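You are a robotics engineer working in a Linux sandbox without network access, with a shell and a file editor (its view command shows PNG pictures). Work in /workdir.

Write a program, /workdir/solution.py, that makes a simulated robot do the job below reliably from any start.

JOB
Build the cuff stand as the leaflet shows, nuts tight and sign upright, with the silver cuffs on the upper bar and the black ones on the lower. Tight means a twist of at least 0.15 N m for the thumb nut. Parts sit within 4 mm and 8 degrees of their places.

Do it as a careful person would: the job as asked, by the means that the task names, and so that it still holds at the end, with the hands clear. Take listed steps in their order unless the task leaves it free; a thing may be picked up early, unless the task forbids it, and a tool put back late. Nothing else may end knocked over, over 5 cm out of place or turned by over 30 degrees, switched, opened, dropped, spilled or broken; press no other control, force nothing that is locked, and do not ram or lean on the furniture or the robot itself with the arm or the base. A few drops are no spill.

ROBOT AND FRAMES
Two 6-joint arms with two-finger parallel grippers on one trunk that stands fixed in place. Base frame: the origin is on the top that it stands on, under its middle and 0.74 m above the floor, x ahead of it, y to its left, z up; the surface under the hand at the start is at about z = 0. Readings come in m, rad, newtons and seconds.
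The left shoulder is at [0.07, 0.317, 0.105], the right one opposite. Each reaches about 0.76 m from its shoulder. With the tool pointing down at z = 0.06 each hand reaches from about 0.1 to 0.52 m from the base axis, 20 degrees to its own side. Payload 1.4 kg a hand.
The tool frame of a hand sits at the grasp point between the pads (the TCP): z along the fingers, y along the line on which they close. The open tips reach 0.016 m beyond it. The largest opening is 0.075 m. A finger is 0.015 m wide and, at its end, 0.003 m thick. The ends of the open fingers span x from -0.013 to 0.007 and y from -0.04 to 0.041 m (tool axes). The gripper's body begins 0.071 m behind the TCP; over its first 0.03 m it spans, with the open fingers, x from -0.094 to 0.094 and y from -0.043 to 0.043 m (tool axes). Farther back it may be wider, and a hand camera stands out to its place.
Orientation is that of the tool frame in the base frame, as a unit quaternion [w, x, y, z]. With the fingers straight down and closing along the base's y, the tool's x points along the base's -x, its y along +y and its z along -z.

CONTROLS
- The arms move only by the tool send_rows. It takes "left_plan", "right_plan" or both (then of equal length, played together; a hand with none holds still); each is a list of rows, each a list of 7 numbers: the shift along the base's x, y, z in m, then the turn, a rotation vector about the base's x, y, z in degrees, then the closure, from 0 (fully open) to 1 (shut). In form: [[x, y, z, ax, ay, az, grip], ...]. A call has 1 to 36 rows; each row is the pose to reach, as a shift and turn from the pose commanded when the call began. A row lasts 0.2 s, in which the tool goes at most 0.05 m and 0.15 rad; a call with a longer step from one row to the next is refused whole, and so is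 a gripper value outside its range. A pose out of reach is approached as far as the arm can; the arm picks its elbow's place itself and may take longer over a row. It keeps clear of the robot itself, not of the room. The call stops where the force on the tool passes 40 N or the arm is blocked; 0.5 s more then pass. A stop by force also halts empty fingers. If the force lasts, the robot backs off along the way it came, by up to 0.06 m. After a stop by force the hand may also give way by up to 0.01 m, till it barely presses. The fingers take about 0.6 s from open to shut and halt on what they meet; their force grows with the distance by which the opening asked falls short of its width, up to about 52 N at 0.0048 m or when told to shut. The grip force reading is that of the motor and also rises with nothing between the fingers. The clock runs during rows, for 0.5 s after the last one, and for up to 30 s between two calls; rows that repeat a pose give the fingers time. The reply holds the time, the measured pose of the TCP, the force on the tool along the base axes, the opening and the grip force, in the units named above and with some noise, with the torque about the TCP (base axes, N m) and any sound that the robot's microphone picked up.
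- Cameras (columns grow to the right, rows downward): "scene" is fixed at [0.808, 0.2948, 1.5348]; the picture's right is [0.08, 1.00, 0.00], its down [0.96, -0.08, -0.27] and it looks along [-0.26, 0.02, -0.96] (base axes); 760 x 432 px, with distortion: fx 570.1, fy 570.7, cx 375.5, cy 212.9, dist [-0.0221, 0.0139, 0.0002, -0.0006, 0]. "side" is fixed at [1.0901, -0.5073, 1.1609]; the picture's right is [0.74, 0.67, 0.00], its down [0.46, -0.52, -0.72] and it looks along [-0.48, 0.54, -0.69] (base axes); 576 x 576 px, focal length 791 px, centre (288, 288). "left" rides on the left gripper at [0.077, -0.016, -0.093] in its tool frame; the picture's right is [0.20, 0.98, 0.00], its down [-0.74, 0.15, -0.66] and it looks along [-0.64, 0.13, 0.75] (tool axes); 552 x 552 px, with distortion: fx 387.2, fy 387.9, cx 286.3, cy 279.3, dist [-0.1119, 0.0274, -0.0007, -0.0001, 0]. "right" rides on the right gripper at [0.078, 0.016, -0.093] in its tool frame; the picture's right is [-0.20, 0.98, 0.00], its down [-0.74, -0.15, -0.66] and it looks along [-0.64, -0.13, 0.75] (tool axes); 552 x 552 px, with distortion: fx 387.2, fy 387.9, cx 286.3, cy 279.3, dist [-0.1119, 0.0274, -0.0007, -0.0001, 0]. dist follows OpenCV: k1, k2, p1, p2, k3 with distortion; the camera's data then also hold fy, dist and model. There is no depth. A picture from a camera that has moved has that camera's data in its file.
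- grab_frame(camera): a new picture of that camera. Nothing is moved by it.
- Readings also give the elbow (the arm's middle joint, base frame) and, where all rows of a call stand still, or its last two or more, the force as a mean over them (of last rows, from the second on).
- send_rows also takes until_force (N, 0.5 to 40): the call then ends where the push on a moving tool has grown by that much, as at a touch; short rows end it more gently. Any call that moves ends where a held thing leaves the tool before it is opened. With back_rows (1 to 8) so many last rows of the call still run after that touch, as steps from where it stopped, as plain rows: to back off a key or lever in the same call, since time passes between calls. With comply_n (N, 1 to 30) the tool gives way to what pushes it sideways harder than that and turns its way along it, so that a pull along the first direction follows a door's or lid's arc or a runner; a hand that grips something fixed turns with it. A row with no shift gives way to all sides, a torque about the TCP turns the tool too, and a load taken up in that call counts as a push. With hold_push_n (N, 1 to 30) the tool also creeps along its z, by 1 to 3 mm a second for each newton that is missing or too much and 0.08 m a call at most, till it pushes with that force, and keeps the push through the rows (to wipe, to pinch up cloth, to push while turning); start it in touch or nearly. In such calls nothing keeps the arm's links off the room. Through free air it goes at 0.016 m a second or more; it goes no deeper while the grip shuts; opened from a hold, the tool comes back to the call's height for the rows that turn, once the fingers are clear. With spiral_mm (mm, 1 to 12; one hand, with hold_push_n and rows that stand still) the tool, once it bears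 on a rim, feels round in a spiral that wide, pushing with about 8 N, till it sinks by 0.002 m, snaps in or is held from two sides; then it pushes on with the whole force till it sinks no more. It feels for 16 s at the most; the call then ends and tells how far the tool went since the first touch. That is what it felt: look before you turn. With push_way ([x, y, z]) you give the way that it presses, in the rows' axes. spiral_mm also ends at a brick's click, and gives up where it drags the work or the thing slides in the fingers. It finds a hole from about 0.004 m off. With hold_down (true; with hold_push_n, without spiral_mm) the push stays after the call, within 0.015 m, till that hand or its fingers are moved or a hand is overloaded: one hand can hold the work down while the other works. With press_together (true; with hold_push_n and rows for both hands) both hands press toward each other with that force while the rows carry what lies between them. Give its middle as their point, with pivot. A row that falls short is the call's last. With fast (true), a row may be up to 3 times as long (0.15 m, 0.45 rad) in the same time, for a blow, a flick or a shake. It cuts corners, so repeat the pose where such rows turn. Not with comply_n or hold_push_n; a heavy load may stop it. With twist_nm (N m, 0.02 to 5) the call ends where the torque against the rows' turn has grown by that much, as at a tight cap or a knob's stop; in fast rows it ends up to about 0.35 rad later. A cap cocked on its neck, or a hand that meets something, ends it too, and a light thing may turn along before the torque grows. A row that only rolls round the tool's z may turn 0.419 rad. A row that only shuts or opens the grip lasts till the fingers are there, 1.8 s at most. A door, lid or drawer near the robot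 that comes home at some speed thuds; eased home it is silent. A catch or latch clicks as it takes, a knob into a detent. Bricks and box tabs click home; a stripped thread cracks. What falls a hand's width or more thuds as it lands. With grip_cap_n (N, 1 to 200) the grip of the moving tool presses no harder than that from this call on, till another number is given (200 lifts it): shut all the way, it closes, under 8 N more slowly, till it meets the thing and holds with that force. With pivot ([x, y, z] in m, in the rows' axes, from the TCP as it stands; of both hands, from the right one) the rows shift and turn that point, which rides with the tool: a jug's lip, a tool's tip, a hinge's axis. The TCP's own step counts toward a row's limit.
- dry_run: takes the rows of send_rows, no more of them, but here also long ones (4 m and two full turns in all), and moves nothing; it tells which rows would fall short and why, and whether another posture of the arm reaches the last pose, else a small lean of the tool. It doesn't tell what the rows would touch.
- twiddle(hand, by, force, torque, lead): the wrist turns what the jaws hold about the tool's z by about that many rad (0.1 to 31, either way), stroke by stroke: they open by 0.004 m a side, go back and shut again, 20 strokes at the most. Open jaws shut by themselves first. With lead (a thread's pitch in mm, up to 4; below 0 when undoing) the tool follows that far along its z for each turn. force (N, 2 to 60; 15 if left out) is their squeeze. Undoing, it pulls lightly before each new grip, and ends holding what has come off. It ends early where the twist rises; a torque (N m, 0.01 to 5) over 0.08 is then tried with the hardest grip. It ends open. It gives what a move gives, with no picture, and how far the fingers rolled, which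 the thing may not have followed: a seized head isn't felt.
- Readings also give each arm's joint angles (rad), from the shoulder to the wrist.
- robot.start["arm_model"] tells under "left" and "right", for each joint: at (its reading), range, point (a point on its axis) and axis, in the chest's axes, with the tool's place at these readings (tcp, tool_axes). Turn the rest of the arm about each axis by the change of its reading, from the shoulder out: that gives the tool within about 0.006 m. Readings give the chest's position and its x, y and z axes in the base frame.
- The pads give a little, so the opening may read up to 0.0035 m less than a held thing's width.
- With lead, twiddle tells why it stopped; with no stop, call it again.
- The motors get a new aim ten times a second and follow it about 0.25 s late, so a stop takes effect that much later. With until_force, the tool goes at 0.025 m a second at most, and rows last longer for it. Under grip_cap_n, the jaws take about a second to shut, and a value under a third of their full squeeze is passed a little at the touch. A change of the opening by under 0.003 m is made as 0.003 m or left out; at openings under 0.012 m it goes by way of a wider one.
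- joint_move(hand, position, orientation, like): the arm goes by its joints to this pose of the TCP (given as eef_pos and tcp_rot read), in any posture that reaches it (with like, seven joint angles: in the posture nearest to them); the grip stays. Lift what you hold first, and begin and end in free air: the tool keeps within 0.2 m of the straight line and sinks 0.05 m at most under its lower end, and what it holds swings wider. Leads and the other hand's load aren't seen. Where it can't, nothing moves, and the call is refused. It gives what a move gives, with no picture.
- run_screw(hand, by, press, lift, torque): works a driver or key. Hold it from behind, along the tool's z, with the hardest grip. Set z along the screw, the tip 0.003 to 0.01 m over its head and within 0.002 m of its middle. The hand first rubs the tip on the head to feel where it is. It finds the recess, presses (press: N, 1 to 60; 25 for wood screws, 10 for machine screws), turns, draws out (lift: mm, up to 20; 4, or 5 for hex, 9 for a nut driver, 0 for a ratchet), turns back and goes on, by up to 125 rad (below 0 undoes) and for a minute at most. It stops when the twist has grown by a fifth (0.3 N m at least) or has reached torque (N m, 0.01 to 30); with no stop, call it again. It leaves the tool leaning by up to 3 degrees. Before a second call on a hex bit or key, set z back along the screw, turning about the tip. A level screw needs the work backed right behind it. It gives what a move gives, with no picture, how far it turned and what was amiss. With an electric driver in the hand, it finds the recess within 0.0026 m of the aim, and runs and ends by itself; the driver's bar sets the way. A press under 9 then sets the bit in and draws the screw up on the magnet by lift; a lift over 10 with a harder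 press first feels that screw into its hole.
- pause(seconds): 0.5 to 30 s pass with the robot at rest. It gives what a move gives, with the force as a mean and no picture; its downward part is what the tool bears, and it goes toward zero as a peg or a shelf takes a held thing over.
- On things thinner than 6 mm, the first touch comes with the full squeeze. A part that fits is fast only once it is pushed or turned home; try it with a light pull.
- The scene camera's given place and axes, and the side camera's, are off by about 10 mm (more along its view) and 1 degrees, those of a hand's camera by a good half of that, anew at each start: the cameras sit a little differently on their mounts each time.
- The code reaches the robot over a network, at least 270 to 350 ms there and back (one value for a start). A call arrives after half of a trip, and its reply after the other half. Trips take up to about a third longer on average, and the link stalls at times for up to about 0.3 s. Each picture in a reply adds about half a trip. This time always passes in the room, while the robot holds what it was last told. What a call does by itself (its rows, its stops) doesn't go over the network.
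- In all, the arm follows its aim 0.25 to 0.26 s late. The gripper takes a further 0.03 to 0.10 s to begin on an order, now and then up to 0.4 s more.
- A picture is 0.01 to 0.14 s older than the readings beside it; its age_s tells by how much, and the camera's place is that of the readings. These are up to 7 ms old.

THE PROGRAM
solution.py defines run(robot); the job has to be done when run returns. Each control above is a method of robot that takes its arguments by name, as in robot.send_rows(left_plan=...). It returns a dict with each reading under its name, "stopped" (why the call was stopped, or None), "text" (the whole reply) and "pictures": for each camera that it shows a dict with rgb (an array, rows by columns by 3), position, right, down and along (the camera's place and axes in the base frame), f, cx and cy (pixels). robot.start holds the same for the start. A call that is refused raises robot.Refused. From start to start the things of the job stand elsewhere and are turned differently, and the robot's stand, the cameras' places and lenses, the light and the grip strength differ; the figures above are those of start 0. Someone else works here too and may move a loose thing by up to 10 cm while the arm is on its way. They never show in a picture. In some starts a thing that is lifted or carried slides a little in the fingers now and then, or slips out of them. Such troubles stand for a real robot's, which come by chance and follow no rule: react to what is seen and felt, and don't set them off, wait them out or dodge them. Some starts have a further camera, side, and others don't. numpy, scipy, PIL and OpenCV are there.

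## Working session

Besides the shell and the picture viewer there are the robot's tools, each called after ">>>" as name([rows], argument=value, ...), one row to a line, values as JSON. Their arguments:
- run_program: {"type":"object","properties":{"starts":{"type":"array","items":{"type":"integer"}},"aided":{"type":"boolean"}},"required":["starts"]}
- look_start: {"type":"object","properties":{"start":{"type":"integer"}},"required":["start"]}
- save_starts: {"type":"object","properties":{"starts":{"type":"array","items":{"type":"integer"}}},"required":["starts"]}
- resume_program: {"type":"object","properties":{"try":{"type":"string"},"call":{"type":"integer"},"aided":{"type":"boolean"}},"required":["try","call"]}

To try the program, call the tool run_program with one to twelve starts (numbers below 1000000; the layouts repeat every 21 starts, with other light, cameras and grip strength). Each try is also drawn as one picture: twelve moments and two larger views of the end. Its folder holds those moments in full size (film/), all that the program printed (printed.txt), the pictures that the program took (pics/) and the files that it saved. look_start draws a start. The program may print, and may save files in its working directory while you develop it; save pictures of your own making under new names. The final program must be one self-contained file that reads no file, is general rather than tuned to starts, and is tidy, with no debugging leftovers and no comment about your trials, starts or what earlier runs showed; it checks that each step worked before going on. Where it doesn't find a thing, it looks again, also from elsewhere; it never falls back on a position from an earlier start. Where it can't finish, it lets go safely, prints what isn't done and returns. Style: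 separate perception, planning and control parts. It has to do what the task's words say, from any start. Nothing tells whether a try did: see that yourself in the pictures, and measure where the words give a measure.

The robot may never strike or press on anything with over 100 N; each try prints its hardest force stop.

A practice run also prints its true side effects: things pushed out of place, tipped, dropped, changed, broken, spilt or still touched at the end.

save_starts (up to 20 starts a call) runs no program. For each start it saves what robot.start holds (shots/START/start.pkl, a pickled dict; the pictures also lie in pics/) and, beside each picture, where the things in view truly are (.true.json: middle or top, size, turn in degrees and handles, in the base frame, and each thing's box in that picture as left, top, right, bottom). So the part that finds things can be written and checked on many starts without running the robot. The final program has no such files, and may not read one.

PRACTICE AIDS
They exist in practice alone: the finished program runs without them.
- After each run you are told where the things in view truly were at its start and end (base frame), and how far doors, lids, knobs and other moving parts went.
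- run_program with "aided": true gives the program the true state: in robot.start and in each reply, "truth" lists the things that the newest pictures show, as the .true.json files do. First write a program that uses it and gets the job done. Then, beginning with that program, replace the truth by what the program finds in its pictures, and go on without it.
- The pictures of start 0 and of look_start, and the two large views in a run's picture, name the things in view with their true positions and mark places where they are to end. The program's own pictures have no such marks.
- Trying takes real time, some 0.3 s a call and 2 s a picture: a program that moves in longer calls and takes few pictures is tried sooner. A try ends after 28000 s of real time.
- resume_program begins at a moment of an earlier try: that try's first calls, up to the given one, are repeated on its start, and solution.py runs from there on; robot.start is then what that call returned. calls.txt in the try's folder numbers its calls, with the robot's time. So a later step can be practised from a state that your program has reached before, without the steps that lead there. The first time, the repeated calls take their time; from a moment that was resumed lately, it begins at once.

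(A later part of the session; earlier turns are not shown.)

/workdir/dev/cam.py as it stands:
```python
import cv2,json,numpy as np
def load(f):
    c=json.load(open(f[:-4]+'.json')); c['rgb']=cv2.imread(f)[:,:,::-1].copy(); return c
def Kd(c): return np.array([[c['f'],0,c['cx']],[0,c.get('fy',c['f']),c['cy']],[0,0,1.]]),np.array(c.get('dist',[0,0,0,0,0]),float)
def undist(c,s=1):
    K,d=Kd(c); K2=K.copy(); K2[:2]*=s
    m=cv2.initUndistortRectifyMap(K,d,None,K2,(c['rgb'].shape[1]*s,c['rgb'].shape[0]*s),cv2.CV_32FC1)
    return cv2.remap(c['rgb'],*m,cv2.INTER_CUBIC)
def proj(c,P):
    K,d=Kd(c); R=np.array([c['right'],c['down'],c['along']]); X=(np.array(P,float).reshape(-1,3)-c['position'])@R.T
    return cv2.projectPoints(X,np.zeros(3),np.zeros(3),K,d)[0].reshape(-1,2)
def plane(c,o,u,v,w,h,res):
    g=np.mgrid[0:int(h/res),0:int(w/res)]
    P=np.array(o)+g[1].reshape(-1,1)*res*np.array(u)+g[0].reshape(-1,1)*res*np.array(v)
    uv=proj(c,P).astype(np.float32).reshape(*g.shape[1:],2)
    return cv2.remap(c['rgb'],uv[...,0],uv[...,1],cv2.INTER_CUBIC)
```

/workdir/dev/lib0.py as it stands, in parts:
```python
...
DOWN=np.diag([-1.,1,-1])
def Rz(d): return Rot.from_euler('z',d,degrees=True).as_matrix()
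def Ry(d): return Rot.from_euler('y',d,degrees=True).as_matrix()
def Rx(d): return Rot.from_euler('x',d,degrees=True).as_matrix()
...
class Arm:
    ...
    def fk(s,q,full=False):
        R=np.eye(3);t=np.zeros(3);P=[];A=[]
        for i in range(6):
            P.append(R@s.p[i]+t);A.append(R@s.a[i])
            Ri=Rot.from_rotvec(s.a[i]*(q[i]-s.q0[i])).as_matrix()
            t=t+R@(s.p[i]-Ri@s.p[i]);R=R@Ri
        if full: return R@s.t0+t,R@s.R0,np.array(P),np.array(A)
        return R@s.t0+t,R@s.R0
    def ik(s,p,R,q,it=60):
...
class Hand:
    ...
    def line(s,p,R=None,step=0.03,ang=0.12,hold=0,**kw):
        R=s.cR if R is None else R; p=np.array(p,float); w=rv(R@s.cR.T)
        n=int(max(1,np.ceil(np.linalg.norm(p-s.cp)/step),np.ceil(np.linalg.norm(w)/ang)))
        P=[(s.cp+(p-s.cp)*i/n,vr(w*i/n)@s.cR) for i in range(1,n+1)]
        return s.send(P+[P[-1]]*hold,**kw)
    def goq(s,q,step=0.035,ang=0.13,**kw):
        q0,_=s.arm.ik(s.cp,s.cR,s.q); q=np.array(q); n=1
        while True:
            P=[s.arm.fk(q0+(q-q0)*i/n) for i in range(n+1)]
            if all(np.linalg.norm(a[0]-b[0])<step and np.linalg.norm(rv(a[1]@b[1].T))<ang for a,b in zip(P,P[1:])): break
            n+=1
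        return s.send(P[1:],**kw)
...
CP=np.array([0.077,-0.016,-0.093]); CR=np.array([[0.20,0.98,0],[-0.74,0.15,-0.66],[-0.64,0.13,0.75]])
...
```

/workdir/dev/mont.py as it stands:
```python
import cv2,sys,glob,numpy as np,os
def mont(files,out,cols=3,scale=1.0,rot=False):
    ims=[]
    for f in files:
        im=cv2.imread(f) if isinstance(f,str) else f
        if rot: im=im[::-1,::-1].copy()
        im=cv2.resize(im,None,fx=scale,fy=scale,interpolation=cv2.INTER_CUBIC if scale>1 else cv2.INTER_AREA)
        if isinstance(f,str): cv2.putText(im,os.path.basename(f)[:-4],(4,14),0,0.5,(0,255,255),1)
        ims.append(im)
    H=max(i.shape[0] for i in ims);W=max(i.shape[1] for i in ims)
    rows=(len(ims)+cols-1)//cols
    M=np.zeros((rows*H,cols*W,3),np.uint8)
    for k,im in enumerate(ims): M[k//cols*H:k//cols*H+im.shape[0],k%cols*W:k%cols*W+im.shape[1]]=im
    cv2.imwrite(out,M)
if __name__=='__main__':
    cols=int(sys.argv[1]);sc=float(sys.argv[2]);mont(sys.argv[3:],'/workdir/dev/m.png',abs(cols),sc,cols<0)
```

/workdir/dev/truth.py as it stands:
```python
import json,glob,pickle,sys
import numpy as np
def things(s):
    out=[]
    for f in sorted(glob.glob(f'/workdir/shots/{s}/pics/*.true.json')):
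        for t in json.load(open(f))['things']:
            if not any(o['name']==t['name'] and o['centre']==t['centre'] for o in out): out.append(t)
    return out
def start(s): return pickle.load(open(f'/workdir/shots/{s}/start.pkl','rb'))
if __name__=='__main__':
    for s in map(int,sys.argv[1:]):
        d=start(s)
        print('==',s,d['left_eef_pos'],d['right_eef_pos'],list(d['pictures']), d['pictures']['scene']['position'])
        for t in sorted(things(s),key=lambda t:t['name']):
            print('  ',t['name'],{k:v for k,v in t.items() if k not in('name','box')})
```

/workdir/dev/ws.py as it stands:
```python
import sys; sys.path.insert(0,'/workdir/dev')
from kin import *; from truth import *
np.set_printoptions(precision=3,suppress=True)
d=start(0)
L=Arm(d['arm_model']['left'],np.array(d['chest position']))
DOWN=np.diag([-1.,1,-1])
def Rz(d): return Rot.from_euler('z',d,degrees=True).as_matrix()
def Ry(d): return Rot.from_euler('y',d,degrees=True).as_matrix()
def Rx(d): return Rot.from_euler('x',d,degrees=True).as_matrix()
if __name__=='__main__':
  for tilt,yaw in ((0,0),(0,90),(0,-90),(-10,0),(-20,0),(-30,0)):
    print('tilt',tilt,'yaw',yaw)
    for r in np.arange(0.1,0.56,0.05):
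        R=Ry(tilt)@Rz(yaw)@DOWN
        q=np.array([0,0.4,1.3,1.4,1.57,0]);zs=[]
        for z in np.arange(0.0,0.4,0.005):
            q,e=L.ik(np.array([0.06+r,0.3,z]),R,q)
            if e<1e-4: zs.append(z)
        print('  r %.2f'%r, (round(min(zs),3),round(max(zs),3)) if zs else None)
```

>>> run_program(starts=[0])

```text
start 0: the program ran to its end; ended at 90 s after 56 calls; force stops 0; side effects: none; picture: runs/006_start0/film.png
truly, at the start (base frame, m): stand base middle [0.247, 0.296, 0.022], turned 7.0 degrees; short post middle [0.313, 0.571, 0.019], turned -63.0 degrees; velvet bar middle [0.166, 0.052, 0.027], turned 84.0 degrees; black polish cuff middle [0.45, -0.063, 0.04], turned 140.0 degrees; black polish cuff middle [0.453, 0.029, 0.04], turned 91.0 degrees; tall post middle [0.242, 0.613, 0.019], turned -7.0 degrees; velvet bar middle [0.394, 0.102, 0.032], turned 6.0 degrees; silver cuff middle [0.483, 0.523, 0.04], turned 90.0 degrees; silver cuff middle [0.513, 0.716, 0.04], turned -57.0 degrees; cream sign middle [0.454, 0.414, 0.037], turned 91.0 degrees; thumb nut middle [0.518, 0.427, 0.015], turned -145.0 degrees; thumb nut middle [0.428, 0.189, 0.015], turned -6.0 degrees; cuff stand leaflet middle [0.072, 0.639, 0.133], turned 89.0 degrees; boxed cuff middle [0.235, -0.345, 0.034], turned 180.0 degrees; boxed cuff middle [0.235, -0.44, 0.034], turned 180.0 degrees; green work board middle [0.36, 0.343, 0.005], turned 91.0 degrees
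truly, at the end (base frame, m): stand base middle [0.247, 0.296, 0.022], turned 7.0 degrees; short post middle [0.313, 0.571, 0.019], turned -63.0 degrees; velvet bar middle [0.166, 0.052, 0.027], turned 84.0 degrees; black polish cuff middle [0.45, -0.063, 0.04], turned 140.0 degrees; black polish cuff middle [0.453, 0.029, 0.04], turned 91.0 degrees; tall post middle [0.242, 0.613, 0.019], turned -7.0 degrees; velvet bar middle [0.394, 0.102, 0.032], turned 6.0 degrees; silver cuff middle [0.483, 0.523, 0.04], turned 90.0 degrees; silver cuff middle [0.513, 0.716, 0.04], turned -57.0 degrees; cream sign middle [0.454, 0.414, 0.037], turned 91.0 degrees; thumb nut middle [0.518, 0.427, 0.015], turned -145.0 degrees; thumb nut middle [0.428, 0.189, 0.015], turned -6.0 degrees; green work board middle [0.36, 0.343, 0.005], turned 91.0 degrees; sign holder middle [0.454, 0.414, 0.016], turned 91.0 degrees; boxed cuff middle [0.235, -0.44, 0.034], turned 180.0 degrees
 [-0.529  0.599  1.073  1.166  1.407 -0.501]
  ik err 0.04557516817788468 [0.4834 0.4925 0.1013]
7 t 36.0 p [0.5485 0.5278 0.1056] dp [-1.0144 -0.7962 -1.5944] dR [-0.07  0.19 -0.41] F [8.7 4.6 1.5] T [-0.06  0.04 -0.08] w 0.0751 0.0 q [-0.501  0.984  0.469  1.314  1.567  0.888]
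8 t 40.9 p [0.4507 0.4165 0.0974] dp [-1.4452  0.3407 -1.5827] dR [0.09 0.24 0.24] F [9.  2.8 1.5] T [0.01 0.08 0.07] w 0.0751 0.1 q [-0.279  0.552  1.213  1.213  1.525 -0.272]
9 t 46.7 p [0.457  0.4057 0.0983] dp [-0.6781  0.1262 -0.063 ] dR [-0.25  0.06  0.14] F [5.6 0.9 1.9] T [-0.05  0.05  0.01] w 0.0751 0.0 q [-0.154  0.55   1.227  1.368  1.567 -1.55 ]
10 t 52.9 p [0.4483 0.194  0.0469] dp [-0.6466  0.3978 -2.2222] dR [-0.11  0.23 -0.23] F [ 8.7 -1.6  0.8] T [-0.02  0.06 -0.03] w 0.0751 0.1 q [0.241 0.721 1.155 1.269 1.569 0.237]
  ik err 0.00457856059604433 [0.3962 0.0972 0.1322]
11 t 58.2 p [0.3983 0.0954 0.1298] dp [-0.7834  0.2041 -1.9787] dR [0.04 0.15 0.23] F [-3.   2.4 -3. ] T [ 0.   -0.06  0.06] w 0.0751 0.1 q [ 0.621  0.632  0.97   1.527  1.571 -0.771]
12 t 61.3 p [0.4227 0.0458 0.1207] dp [-1.4119  0.4482 -1.5087] dR [-0.01  0.2  -0.38] F [ 6.9 -5.8  3.7] T [ 0.    0.04 -0.08] w 0.0751 0.0 q [0.613 0.527 1.171 1.1   1.597 0.079]
  ik err 0.01503979936089883 [0.35, 0.1, 0.16]
  ik err 0.016701027025522244 [0.33, -0.15, 0.25]
 t 69.3 p [ 0.3419 -0.147   0.2512] dp [ 0.0675 -0.9801 -1.3654] dR [-0.21  0.03 -0.5 ] F [-1.2 -0.6 -3.5] T [-0.05  0.02 -0.08] w 0.0751 0.0 q [ 0.323  0.089  1.25   1.527  1.002 -1.175]
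  ik err 0.015039799360898675 [0.35, 0.1, 0.16]
 t 70.4 p [0.36   0.095  0.1574] dp [ 0.0933  0.9351 -1.3476] dR [ 0.16 -0.29 -0.45] F [ 4.5 -2.3  0.8] T [ 0.02 -0.04 -0.02] w 0.0751 0.0 q [0.539 0.487 1.079 1.525 1.574 0.531]
  ik err 0.007011057766367701 [0.35, 0.1, 0.16]
 t 74.6 p [0.353  0.0968 0.1581] dp [-1.1161  0.2633 -1.3883] dR [-0.07 -0.07  0.16] F [ 6.8 -3.8  3.1] T [-0.01  0.08  0.06] w 0.0751 0.0 q [ 0.7    0.436  1.155  1.527  1.571 -0.867]
 t 80.5 p [0.3492 0.0997 0.159 ] dp [-0.7994 -0.3002 -1.0002] dR [ 0.22  0.29 -0.62] F [ 5.  -2.1  1.9] T [ 0.02  0.01 -0.05] w 0.0751 0.0 q [0.482 0.295 1.349 1.504 1.571 1.691]
 t 85.5 p [0.3495 0.101  0.1596] dp [-0.5  1.  -0.4] dR [0.05 0.21 0.32] F [ 4.  -3.   2.4] T [0.08 0.13 0.07] w 0.0751 0.1 q [ 0.553 -0.403  2.33   0.176  1.452 -0.068]
 t 88.3 p [0.3495 0.1002 0.1601] dp [-0.5  0.2  0.1] dR [0.18 0.1  0.24] F [2.  0.  0.3] T [ 0.02  0.   -0.01] w 0.0 40.6 q [ 0.557 -0.403  2.328  0.176  1.452 -0.07 ]
```

```bash
cd /workdir; python3 dev/mont.py 3 1 $(ls runs/006_start0/pics/*left.png | tail -n +2 | head -13 | sed -n '1p;2p;4p;5p;7p;9p;10p;11p;12p'); cp dev/m.png dev/m1.png;  python3 dev/mont.py -3 0.9 $(ls runs/006_start0/pics/*right.png | tail -n 5) $(ls runs/006_start0/pics/*left.png | tail -n 1); ls runs/006_start0/pics/*png | xargs -n1 basename | tr '\n' ' '
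```

```text
000_left.png 000_right.png 000_scene.png 000_side.png 003_left.png 006_left.png 009_left.png 015_left.png 020_left.png 024_left.png 028_left.png 031_left.png 034_left.png 040_left.png 045_left.png 049_left.png 051_left.png 058_right.png 061_right.png 064_right.png 066_right.png 069_right.png 070_left.png 071_side.png 
```

View /workdir/dev/m1.png

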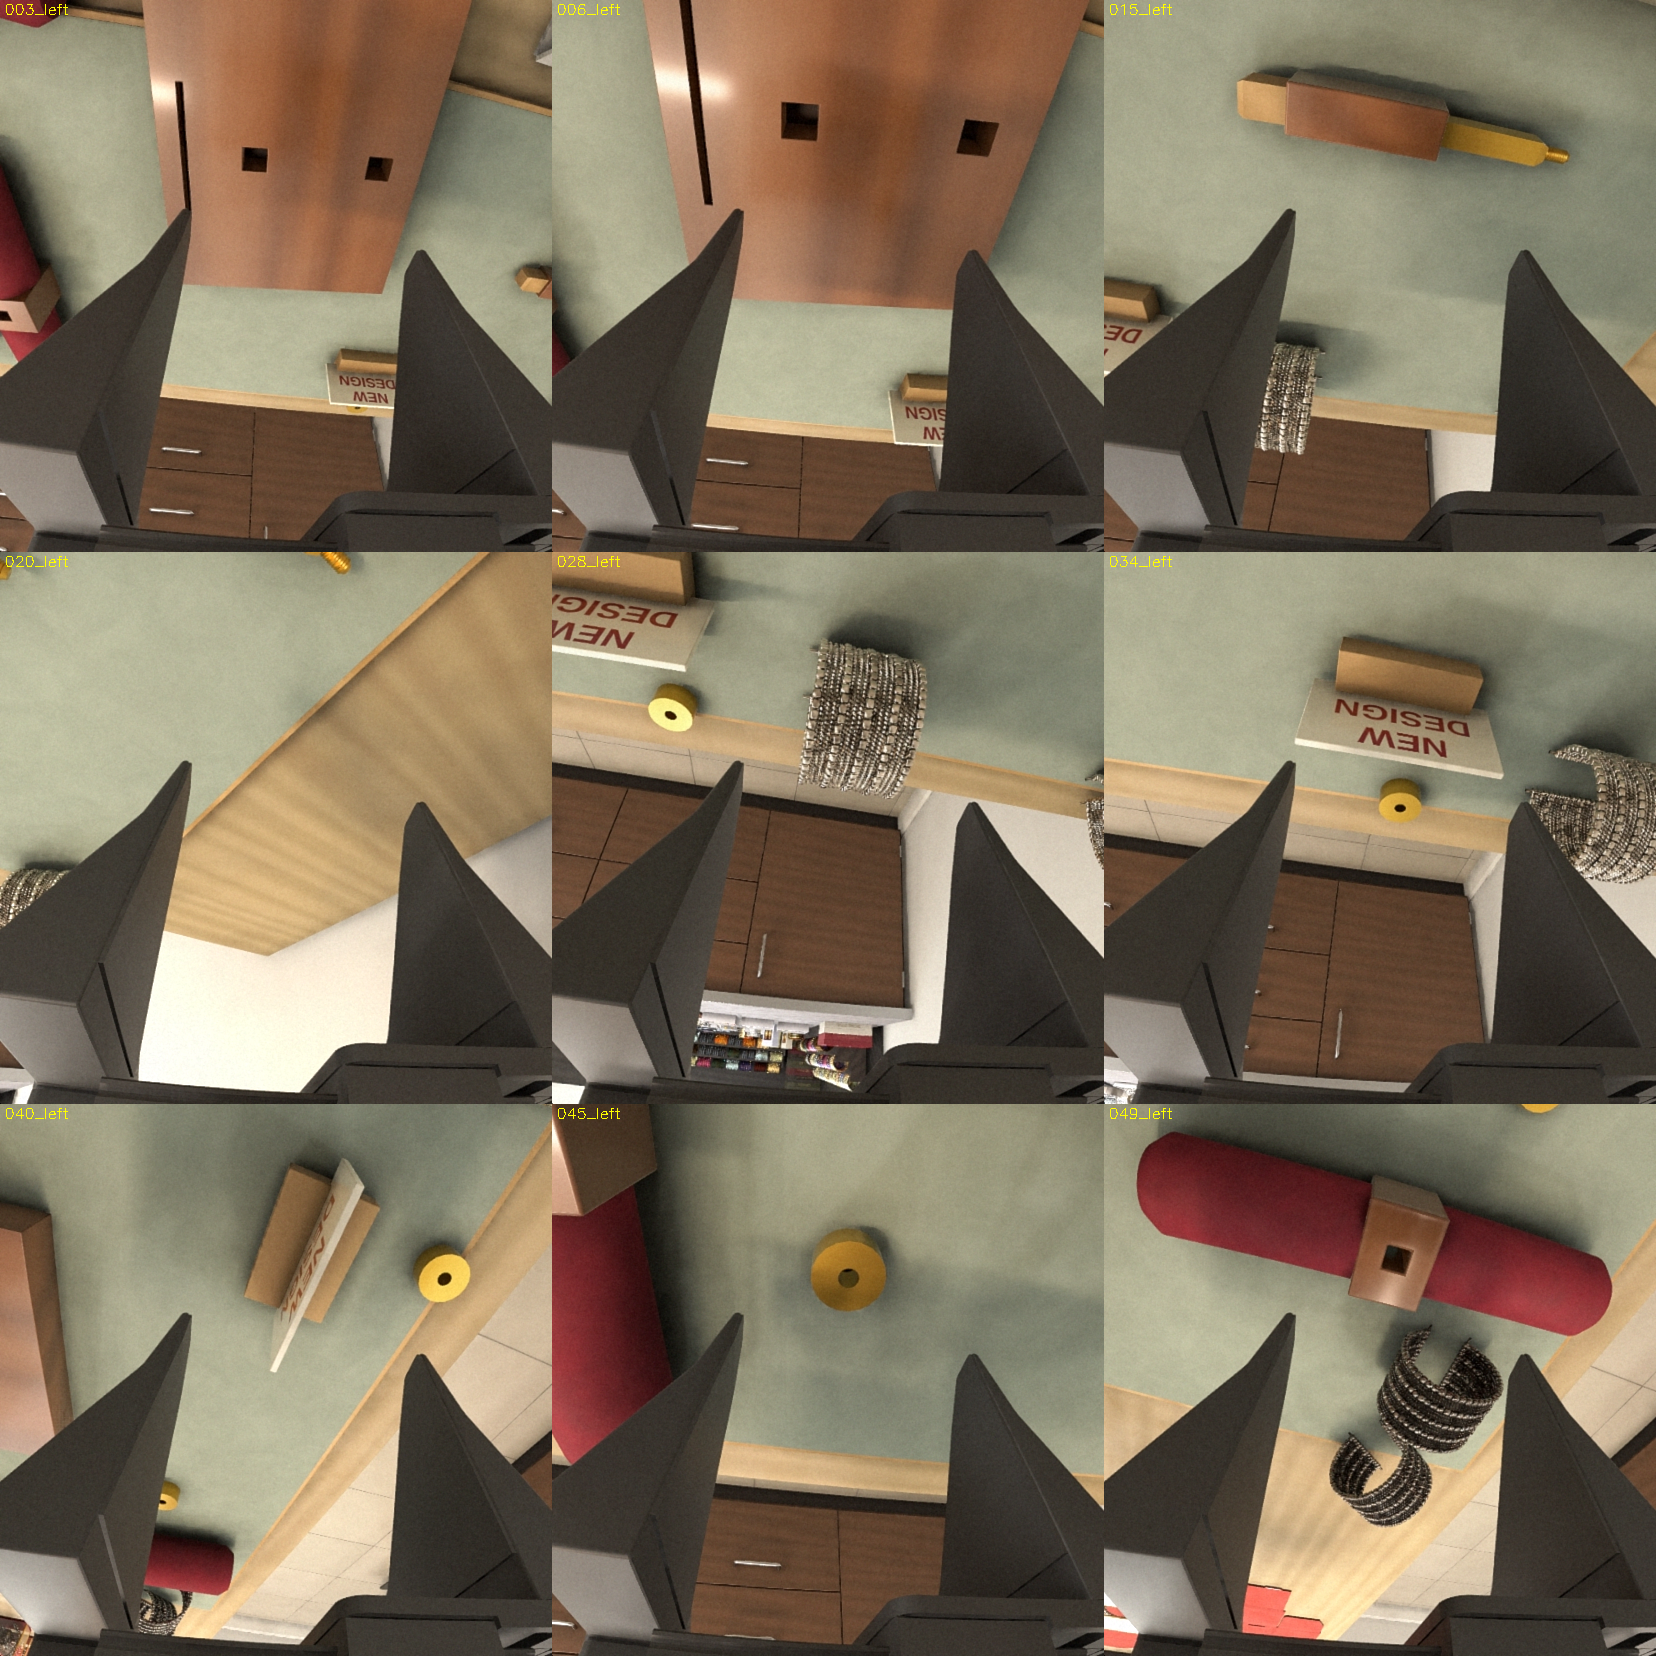

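View /workdir/dev/m.png

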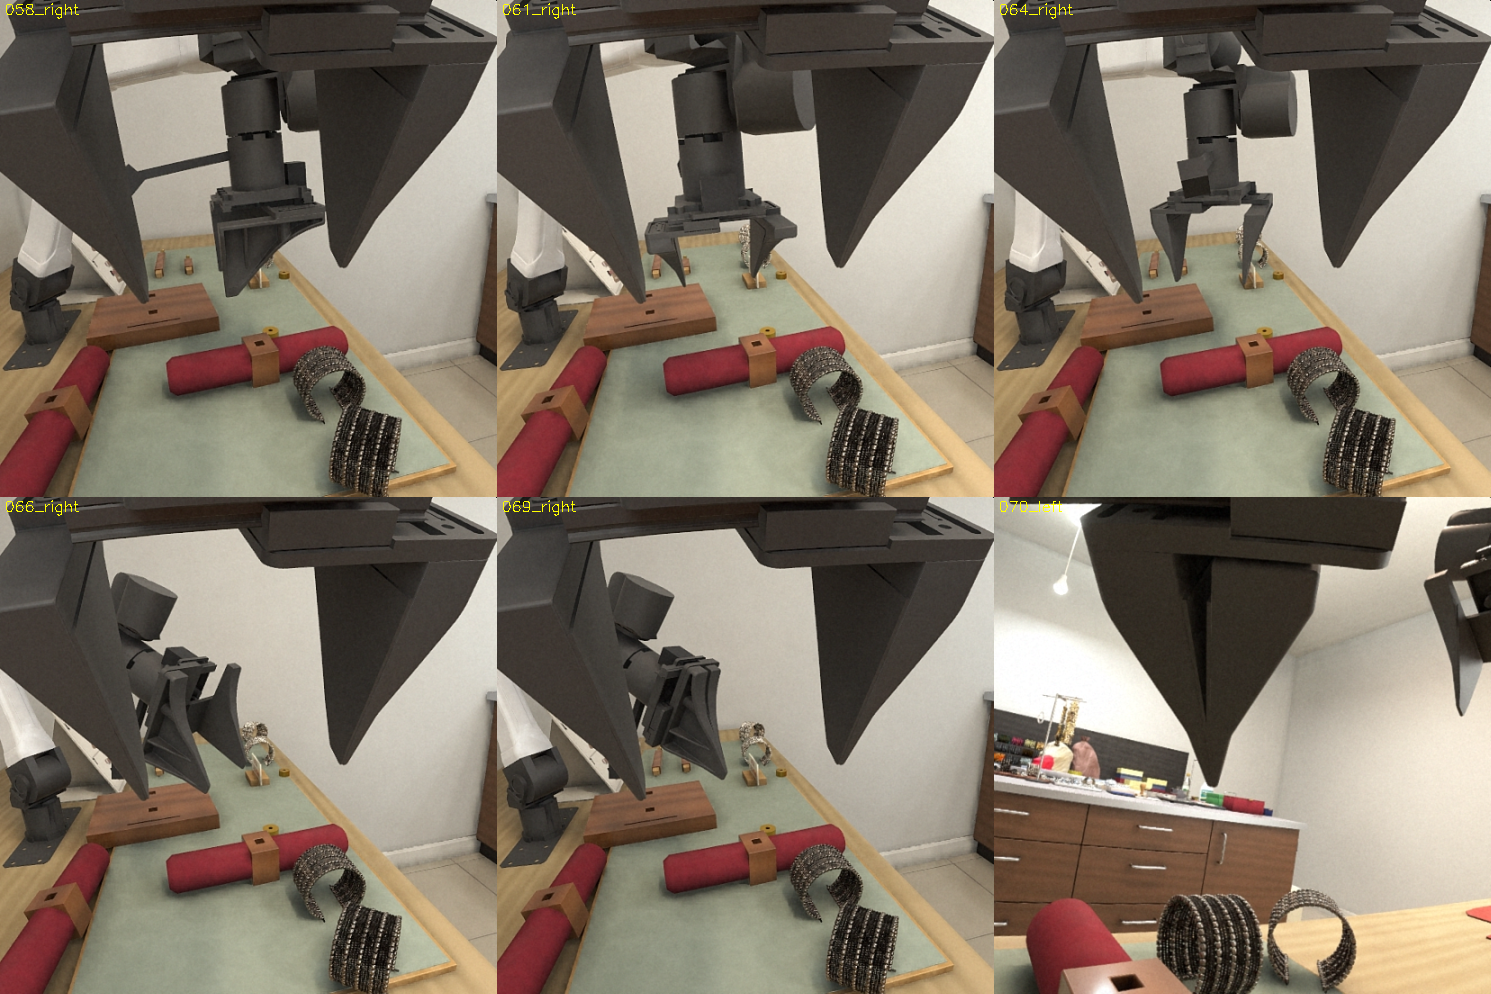

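```bash
cd /workdir
cat > dev/feas.py <<'E'
import sys; sys.path.insert(0,'/workdir/dev')
from ws import *
L.lim=L.lim+np.array([0.06,-0.06])
def rng(p,f,lo=-180,hi=180):
    q0,e=L.ik(p,f(0),[0,0.2,1.5,0.8,1.57,0],200)
    if e>1e-4: return None
    out=[]
    for sg in (-1,1):
        q=q0;a=0
        while abs(a)<180:
            q2,e=L.ik(p,f(a+sg*5),q)
            if e>1e-4: break
            q=q2;a+=sg*5
        out.append(a)
    return out
if __name__=='__main__':
  for z in (0.229,0.262,0.144):
    print('z',z)
    for r in (0.13,0.18,0.24,0.3,0.35):
        print(' r',r,[(t,rng(np.array([0.06+r,0.3,z]),lambda a:Rz(a)@Ry(-t)@DOWN)) for t in (15,20,25,30,40,50,60,75,90)])
E
python3 dev/feas.py
```

```text
z 0.229
 r 0.13 [(15, None), (20, None), (25, None), (30, [-10, 10]), (40, [-20, 20]), (50, [-15, 15]), (60, [-5, 5]), (75, [-15, 15]), (90, None)]
 r 0.18 [(15, None), (20, None), (25, [-25, 25]), (30, [-35, 35]), (40, [-40, 40]), (50, [-40, 40]), (60, [-35, 35]), (75, [-30, 30]), (90, None)]
 r 0.24 [(15, None), (20, [-30, 30]), (25, [-45, 45]), (30, [-50, 50]), (40, [-55, 55]), (50, [-55, 55]), (60, [-55, 55]), (75, [-50, 50]), (90, [-40, 40])]
 r 0.3 [(15, None), (20, [-35, 35]), (25, [-45, 45]), (30, [-55, 55]), (40, [-60, 60]), (50, [-60, 60]), (60, [-60, 60]), (75, [-60, 60]), (90, [-50, 50])]
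 r 0.35 [(15, None), (20, [-25, 25]), (25, [-45, 45]), (30, [-50, 50]), (40, [-60, 60]), (50, [-65, 65]), (60, [-65, 65]), (75, [-65, 65]), (90, [-55, 55])]
z 0.262
 r 0.13 [(15, None), (20, None), (25, None), (30, None), (40, [-10, 10]), (50, [-10, 10]), (60, [-5, 5]), (75, [-35, 35]), (90, None)]
 r 0.18 [(15, None), (20, None), (25, None), (30, [-10, 10]), (40, [-30, 30]), (50, [-35, 35]), (60, [-30, 30]), (75, [-25, 25]), (90, [-15, 15])]
 r 0.24 [(15, None), (20, None), (25, [-10, 10]), (30, [-30, 30]), (40, [-45, 45]), (50, [-50, 50]), (60, [-50, 50]), (75, [-45, 45]), (90, [-40, 40])]
 r 0.3 [(15, None), (20, None), (25, [-20, 20]), (30, [-35, 35]), (40, [-50, 50]), (50, [-55, 55]), (60, [-55, 55]), (75, [-55, 55]), (90, [-50, 50])]
 r 0.35 [(15, None), (20, None), (25, [-10, 10]), (30, [-35, 35]), (40, [-50, 50]), (50, [-55, 55]), (60, [-60, 60]), (75, [-60, 60]), (90, [-55, 55])]
z 0.144
 r 0.13 [(15, [-65, 65]), (20, [-60, 60]), (25, [-60, 60]), (30, [-55, 55]), (40, [-45, 45]), (50, [-30, 30]), (60, [-10, 10]), (75, None), (90, None)]
 r 0.18 [(15, [-85, 85]), (20, [-85, 85]), (25, [-80, 80]), (30, [-75, 75]), (40, [-65, 65]), (50, [-60, 60]), (60, [-50, 50]), (75, None), (90, None)]
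 r 0.24 [(15, [-100, 100]), (20, [-95, 95]), (25, [-90, 90]), (30, [-85, 85]), (40, [-80, 80]), (50, [-75, 75]), (60, [-65, 65]), (75, [-55, 55]), (90, None)]
 r 0.3 [(15, [-100, 100]), (20, [-95, 95]), (25, [-90, 90]), (30, [-85, 85]), (40, [-80, 80]), (50, [-75, 75]), (60, [-75, 75]), (75, [-65, 65]), (90, None)]
 r 0.35 [(15, [-90, 90]), (20, [-85, 85]), (25, [-85, 85]), (30, [-85, 85]), (40, [-80, 80]), (50, [-80, 80]), (60, [-75, 75]), (75, [-70, 70]), (90, [-55, 55])]
```

```bash
cd /workdir; cat > dev/gen_cal.py <<'E'
import sys; sys.path.insert(0,'/workdir/dev')
from lib0 import *; from truth import *
d=start(0); A=Arm(d['arm_model']['left'],np.array(d['chest position'])); A.lim=A.lim+[0.05,-0.05]
rng=np.random.default_rng(1)
T=np.array([0.295,0.345,0.035])
Q=[]
while len(Q)<44:
    yaw=rng.uniform(-150,150); tilt=rng.uniform(-25,45); roll=rng.uniform(-25,25); dist=rng.uniform(0.2,0.33)
    R=Rz(yaw)@Ry(-tilt)@Rx(roll)@DOWN
    dd=np.array([0,-0.35,1.]); dd/=np.linalg.norm(dd)
    p=T-R@(CP+dist*(CR.T@dd))
    if p[2]<0.11 or (p+R@CP)[2]<0.13: continue
    q,e=A.ik(p,R,[0,0.2,1.5,0.8,1.57,0],100)
    if e>1e-4: continue
    if min((p+R@v)[0] for v in (CP,[0,0,0],[-0.09,0,-0.08]))<0.2: continue
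    Q.append(q)
Q=np.array(Q); order=[0]
left=set(range(1,len(Q)))
while left:
    k=min(left,key=lambda j:np.abs(Q[j]-Q[order[-1]]).sum()); order.append(k); left.remove(k)
Q=Q[order]
for a,b in zip(Q,Q[1:]):
    z=min(A.fk(a+(b-a)*t)[0][2] for t in np.linspace(0,1,10))
    if z<0.1: print('low',z,file=sys.stderr)
print(Q.min(0),Q.max(0),file=sys.stderr)
print('Q=',np.round(Q,3).tolist())
E
cat dev/lib0.py > solution.py; python3 dev/gen_cal.py >> solution.py; cat >> solution.py <<'E'
def run(robot):
    L=Hand(robot,'left'); log=[]
    def snap():
        r=robot.grab_frame(camera='left'); log.append(dict(pic=r['pictures']['left'],q=L.q,p=L.p,R=L.R,w=L.w,cp=L.cp,cR=L.cR,keys=list(r)))
    L.line([0.33,0.4,0.15])
    for g in (0,0.25,0.5,0.75,1,0):
        L.line(L.cp,grip=g,hold=3); snap()
    for q in Q:
        L.goq(q); snap()
    print(log[0]['keys'])
    pickle.dump(log,open('cal.pkl','wb'))
E
```

```text
[-0.8846 -0.6488  1.6943  1.0413  1.0968 -1.7788] [0.4798 0.1364 2.3905 1.4815 2.2303 2.0057]
```

>>> run_program(starts=[3,12,19])

```text
start 3: the program ran to its end; ended at 116 s after 101 calls; force stops 0; side effects: none; picture: runs/007_start3/film.png
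truly, at the start (base frame, m): stand base middle [0.295, 0.35, 0.022], turned 90.0 degrees; short post middle [0.31, 0.579, 0.019], turned -75.0 degrees; velvet bar middle [0.212, 0.126, 0.032], turned 131.0 degrees; black polish cuff middle [0.457, 0.167, 0.04], turned -151.0 degrees; black polish cuff middle [0.505, 0.332, 0.04], turned -174.0 degrees; tall post middle [0.24, 0.621, 0.019], turned -18.0 degrees; velvet bar middle [0.45, -0.019, 0.032], turned -161.0 degrees; silver cuff middle [0.449, 0.523, 0.04], turned -10.0 degrees; silver cuff middle [0.479, 0.681, 0.04], turned 133.0 degrees; cream sign middle [0.45, 0.42, 0.037], turned 90.0 degrees; thumb nut middle [0.341, 0.101, 0.015], turned -57.0 degrees; thumb nut middle [0.399, 0.247, 0.015], turned 89.0 degrees; green work board middle [0.355, 0.35, 0.005], turned 90.0 degrees; sign holder middle [0.45, 0.42, 0.016], turned 90.0 degrees; boxed cuff middle [0.235, -0.345, 0.034], turned 180.0 degrees; boxed cuff middle [0.235, -0.44, 0.034], turned 180.0 degrees
truly, at the end (base frame, m): stand base middle [0.295, 0.35, 0.022], turned 90.0 degrees; short post middle [0.31, 0.579, 0.019], turned -75.0 degrees; velvet bar middle [0.212, 0.126, 0.032], turned 131.0 degrees; black polish cuff middle [0.457, 0.167, 0.04], turned -151.0 degrees; black polish cuff middle [0.505, 0.332, 0.04], turned -174.0 degrees; tall post middle [0.24, 0.621, 0.019], turned -18.0 degrees; velvet bar middle [0.45, -0.019, 0.032], turned -161.0 degrees; silver cuff middle [0.449, 0.523, 0.04], turned -10.0 degrees; silver cuff middle [0.479, 0.681, 0.04], turned 133.0 degrees; cream sign middle [0.45, 0.42, 0.037], turned 90.0 degrees; thumb nut middle [0.341, 0.101, 0.015], turned -57.0 degrees; thumb nut middle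 [0.399, 0.247, 0.015], turned 89.0 degrees; green work board middle [0.355, 0.35, 0.005], turned 90.0 degrees; boxed cuff middle [0.235, -0.345, 0.034], turned 180.0 degrees; sign holder middle [0.45, 0.42, 0.016], turned 90.0 degrees; boxed cuff middle [0.235, -0.44, 0.034], turned 180.0 degrees
['stopped', 'text', 'taken', 'pictures']

start 12: the program ran to its end; ended at 109 s after 101 calls; force stops 0; side effects: none; picture: runs/007_start12/film.png
truly, at the start (base frame, m): stand base middle [0.295, 0.333, 0.022], turned 90.0 degrees; short post middle [0.31, 0.562, 0.019], turned -72.0 degrees; velvet bar middle [0.25, 0.063, 0.032], turned 90.0 degrees; black polish cuff middle [0.504, 0.179, 0.04], turned -127.0 degrees; black polish cuff middle [0.548, 0.053, 0.036], turned 11.0 degrees; tall post middle [0.24, 0.604, 0.019], turned -19.0 degrees; velvet bar middle [0.34, 0.063, 0.032], turned 90.0 degrees; silver cuff middle [0.508, 0.496, 0.04], turned -100.0 degrees; silver cuff middle [0.406, 0.611, 0.04], turned -108.0 degrees; cream sign middle [0.45, 0.403, 0.037], turned 90.0 degrees; thumb nut middle [0.362, 0.459, 0.015], turned -6.0 degrees; thumb nut middle [0.359, 0.54, 0.015], turned -20.0 degrees; cuff stand leaflet middle [0.07, 0.645, 0.133], turned 90.0 degrees; boxed cuff middle [0.235, -0.345, 0.034], turned 180.0 degrees; boxed cuff middle [0.235, -0.44, 0.034], turned 180.0 degrees; green work board middle [0.355, 0.333, 0.005], turned 90.0 degrees
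truly, at the end (base frame, m): stand base middle [0.295, 0.333, 0.022], turned 90.0 degrees; short post middle [0.31, 0.562, 0.019], turned -72.0 degrees; velvet bar middle [0.25, 0.063, 0.032], turned 90.0 degrees; black polish cuff middle [0.504, 0.179, 0.04], turned -127.0 degrees; black polish cuff middle [0.548, 0.053, 0.036], turned 11.0 degrees; tall post middle [0.24, 0.604, 0.019], turned -19.0 degrees; velvet bar middle [0.34, 0.063, 0.032], turned 90.0 degrees; silver cuff middle [0.508, 0.496, 0.04], turned -100.0 degrees; silver cuff middle [0.406, 0.611, 0.04], turned -108.0 degrees; cream sign middle [0.45, 0.403, 0.037], turned 90.0 degrees; thumb nut middle [0.362, 0.459, 0.015], turned -6.0 degrees; thumb nut middle [0.359, 0.54, 0.015], turned -20.0 degrees; green work board middle [0.355, 0.333, 0.005], turned 90.0 degrees; boxed cuff middle [0.235, -0.345, 0.034], turned 180.0 degrees; sign holder middle [0.45, 0.403, 0.016], turned 90.0 degrees; boxed cuff middle [0.235, -0.44, 0.034], turned 180.0 degrees
['stopped', 'text', 'taken', 'pictures']

start 19: the program ran to its end; ended at 107 s after 101 calls; force stops 0; side effects: none; picture: runs/007_start19/film.png
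truly, at the start (base frame, m): stand base middle [0.295, 0.35, 0.022], turned 90.0 degrees; short post middle [0.31, 0.579, 0.019], turned -73.0 degrees; velvet bar middle [0.213, 0.105, 0.032], turned 105.0 degrees; black polish cuff middle [0.49, 0.138, 0.04], turned 1.0 degrees; black polish cuff middle [0.404, 0.047, 0.04], turned -5.0 degrees; tall post middle [0.24, 0.621, 0.019], turned -14.0 degrees; velvet bar middle [0.34, 0.08, 0.032], turned 90.0 degrees; silver cuff middle [0.379, 0.528, 0.04], turned -35.0 degrees; silver cuff middle [0.508, 0.55, 0.04], turned 166.0 degrees; cream sign middle [0.45, 0.42, 0.037], turned 90.0 degrees; thumb nut middle [0.519, 0.36, 0.015], turned -161.0 degrees; thumb nut middle [0.503, -0.003, 0.015], turned 33.0 degrees; green work board middle [0.355, 0.35, 0.005], turned 90.0 degrees; sign holder middle [0.45, 0.42, 0.016], turned 90.0 degrees; boxed cuff middle [0.235, -0.345, 0.034], turned 180.0 degrees; boxed cuff middle [0.235, -0.44, 0.034], turned 180.0 degrees
truly, at the end (base frame, m): stand base middle [0.295, 0.35, 0.022], turned 90.0 degrees; short post middle [0.31, 0.579, 0.019], turned -73.0 degrees; velvet bar middle [0.213, 0.105, 0.032], turned 105.0 degrees; black polish cuff middle [0.49, 0.138, 0.04], turned 1.0 degrees; black polish cuff middle [0.404, 0.047, 0.04], turned -5.0 degrees; tall post middle [0.24, 0.621, 0.019], turned -14.0 degrees; velvet bar middle [0.34, 0.08, 0.032], turned 90.0 degrees; silver cuff middle [0.379, 0.528, 0.04], turned -35.0 degrees; silver cuff middle [0.508, 0.55, 0.04], turned 166.0 degrees; cream sign middle [0.45, 0.42, 0.037], turned 90.0 degrees; thumb nut middle [0.519, 0.36, 0.015], turned -161.0 degrees; thumb nut middle [0.503, -0.003, 0.015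], turned 33.0 degrees; green work board middle [0.355, 0.35, 0.005], turned 90.0 degrees; boxed cuff middle [0.235, -0.345, 0.034], turned 180.0 degrees; sign holder middle [0.45, 0.42, 0.016], turned 90.0 degrees; boxed cuff middle [0.235, -0.44, 0.034], turned 180.0 degrees
['stopped', 'text', 'taken', 'pictures']
```

```bash
cd /workdir; python3 - <<'E'
import sys; sys.path.insert(0,'dev')
from cam import *; from mont import mont
import pickle
np.set_printoptions(precision=4,suppress=True,linewidth=160)
ims=[]
for s,T in ((3,[0.295,0.35]),(12,[0.295,0.333]),(19,[0.295,0.35])):
    log=pickle.load(open(f'runs/007_start{s}/cal.pkl','rb'))
    c=log[0]['pic']; R=log[0]['R']
    print({k:v for k,v in c.items() if k!='rgb'}); print(R.T@(c['position']-log[0]['p']), np.array([c['right'],c['down'],c['along']])@R)
    for k in (0,4,12,30):
        c=log[k]['pic']; im=c['rgb'][:,:,::-1].copy()
        P=np.array([[-.078,-.1,0],[.078,-.1,0],[.078,.1,0],[-.078,.1,0]])+[*T,0.035]
        for a,b in zip(P,np.roll(P,1,0)):
            uv=proj(c,np.linspace(a,b,20)); cv2.polylines(im,[np.int32(uv)],False,(0,255,0))
        uv=proj(c,[log[k]['p']+log[k]['R']@[0,sg*log[k]['w']/2,z] for sg in(-1,1) for z in (0,0.016)])
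        for u in uv: cv2.circle(im,np.int32(u),2,(0,0,255),-1)
        ims.append(im)
mont(ims,'dev/m.png',4,0.75)
E
```

```text
{'position': array([0.2515, 0.3837, 0.2425]), 'right': array([-0.2129,  0.9771, -0.0011]), 'down': array([0.7356, 0.1611, 0.658 ]), 'along': array([ 0.6431,  0.1393, -0.753 ]), 'f': 387.2, 'cx': 286.3, 'cy': 279.3, 'fy': 387.9, 'dist': array([-0.1119,  0.0274, -0.0007, -0.0001,  0.    ]), 'model': 'radial', 'age_s': 0.088}
[ 0.0778 -0.0167 -0.0934] [[ 0.2031  0.9792  0.0007]
 [-0.7385  0.1537 -0.6565]
 [-0.643   0.1329  0.7543]]
{'position': array([0.2536, 0.3824, 0.2434]), 'right': array([-0.2038,  0.979 ,  0.003 ]), 'down': array([0.7385, 0.1517, 0.657 ]), 'along': array([ 0.6427,  0.1361, -0.7539]), 'f': 387.2, 'cx': 286.3, 'cy': 279.3, 'fy': 387.9, 'dist': array([-0.1119,  0.0274, -0.0007, -0.0001,  0.    ]), 'model': 'radial', 'age_s': 0.041}
[ 0.0781 -0.0167 -0.0934] [[ 0.2038  0.979   0.0009]
 [-0.7385  0.1543 -0.6564]
 [-0.6427  0.1331  0.7544]]
{'position': array([0.2532, 0.3851, 0.2431]), 'right': array([-0.2143,  0.9768, -0.0014]), 'down': array([0.7375, 0.1628, 0.6554]), 'along': array([ 0.6405,  0.1394, -0.7553]), 'f': 387.2, 'cx': 286.3, 'cy': 279.3, 'fy': 387.9, 'dist': array([-0.1119,  0.0274, -0.0007, -0.0001,  0.    ]), 'model': 'radial', 'age_s': 0.032}
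[ 0.0771 -0.0162 -0.0934] [[ 0.2026  0.9793 -0.0001]
 [-0.7381  0.1526 -0.6572]
 [-0.6436  0.1332  0.7537]]
```

View /workdir/dev/m.png

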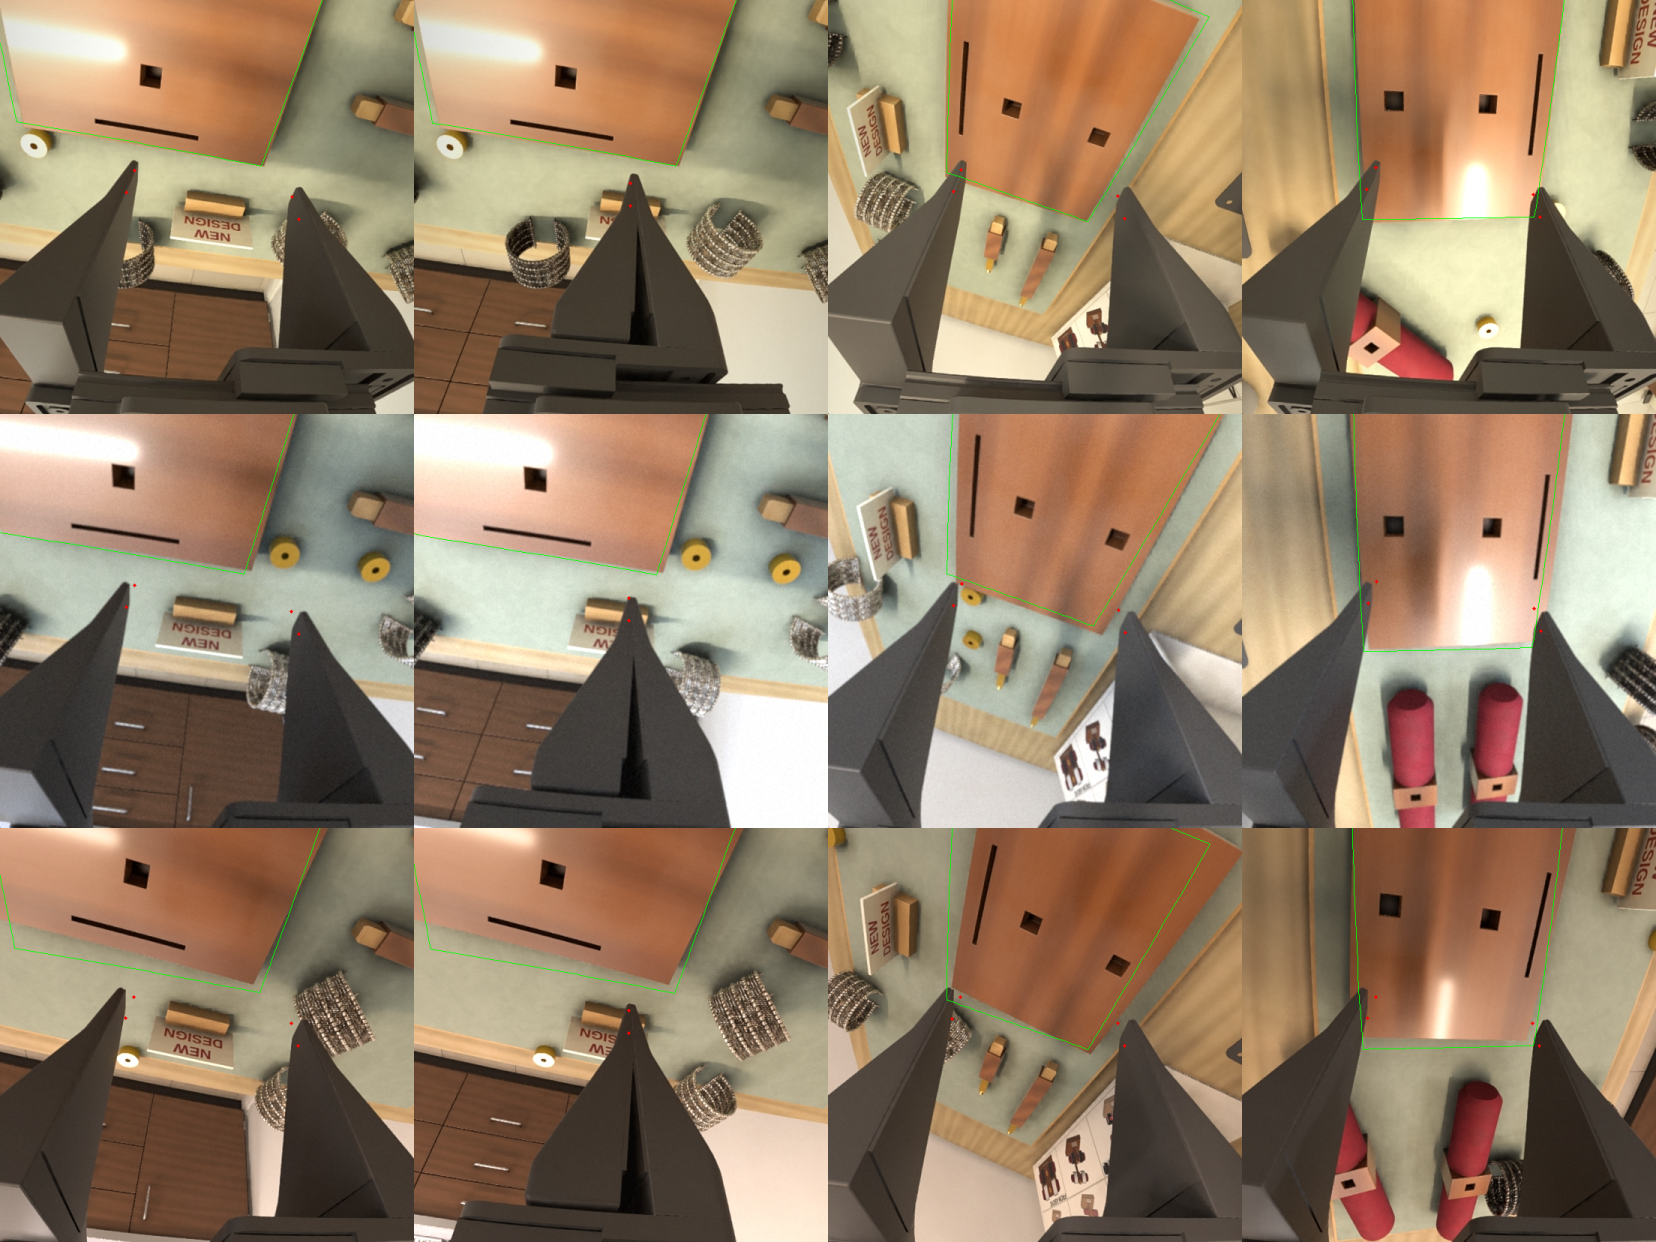

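```bash
cd /workdir; python3 - <<'E'
import sys; sys.path.insert(0,'dev')
from cam import *; from mont import mont
import pickle
log=pickle.load(open(f'runs/007_start3/cal.pkl','rb'))
ims=[]
for k in (0,2,4):
    c=log[k]['pic']; im=(np.clip(c['rgb'][190:,:,::-1]/255.*2.2,0,1)**0.8*255).astype(np.uint8); print(log[k]['w'])
    ims.append(im)
for f in ('058','061'):
    im=cv2.imread(f'runs/006_start0/pics/{f}_right.png')[::-1,::-1][150:340,130:400]
    ims.append(cv2.resize((np.clip(im/255.*2.2,0,1)**0.8*255).astype(np.uint8),None,fx=1.9,fy=1.9,interpolation=cv2.INTER_CUBIC))
im=cv2.imread(f'runs/006_start0/pics/066_right.png')[::-1,::-1][150:340,80:350]
ims.append(cv2.resize((np.clip(im/255.*2.2,0,1)**0.8*255).astype(np.uint8),None,fx=1.9,fy=1.9,interpolation=cv2.INTER_CUBIC))
mont(ims,'dev/m.png',2,1.5)
E
```

```text
0.075
0.0381
0.0
```

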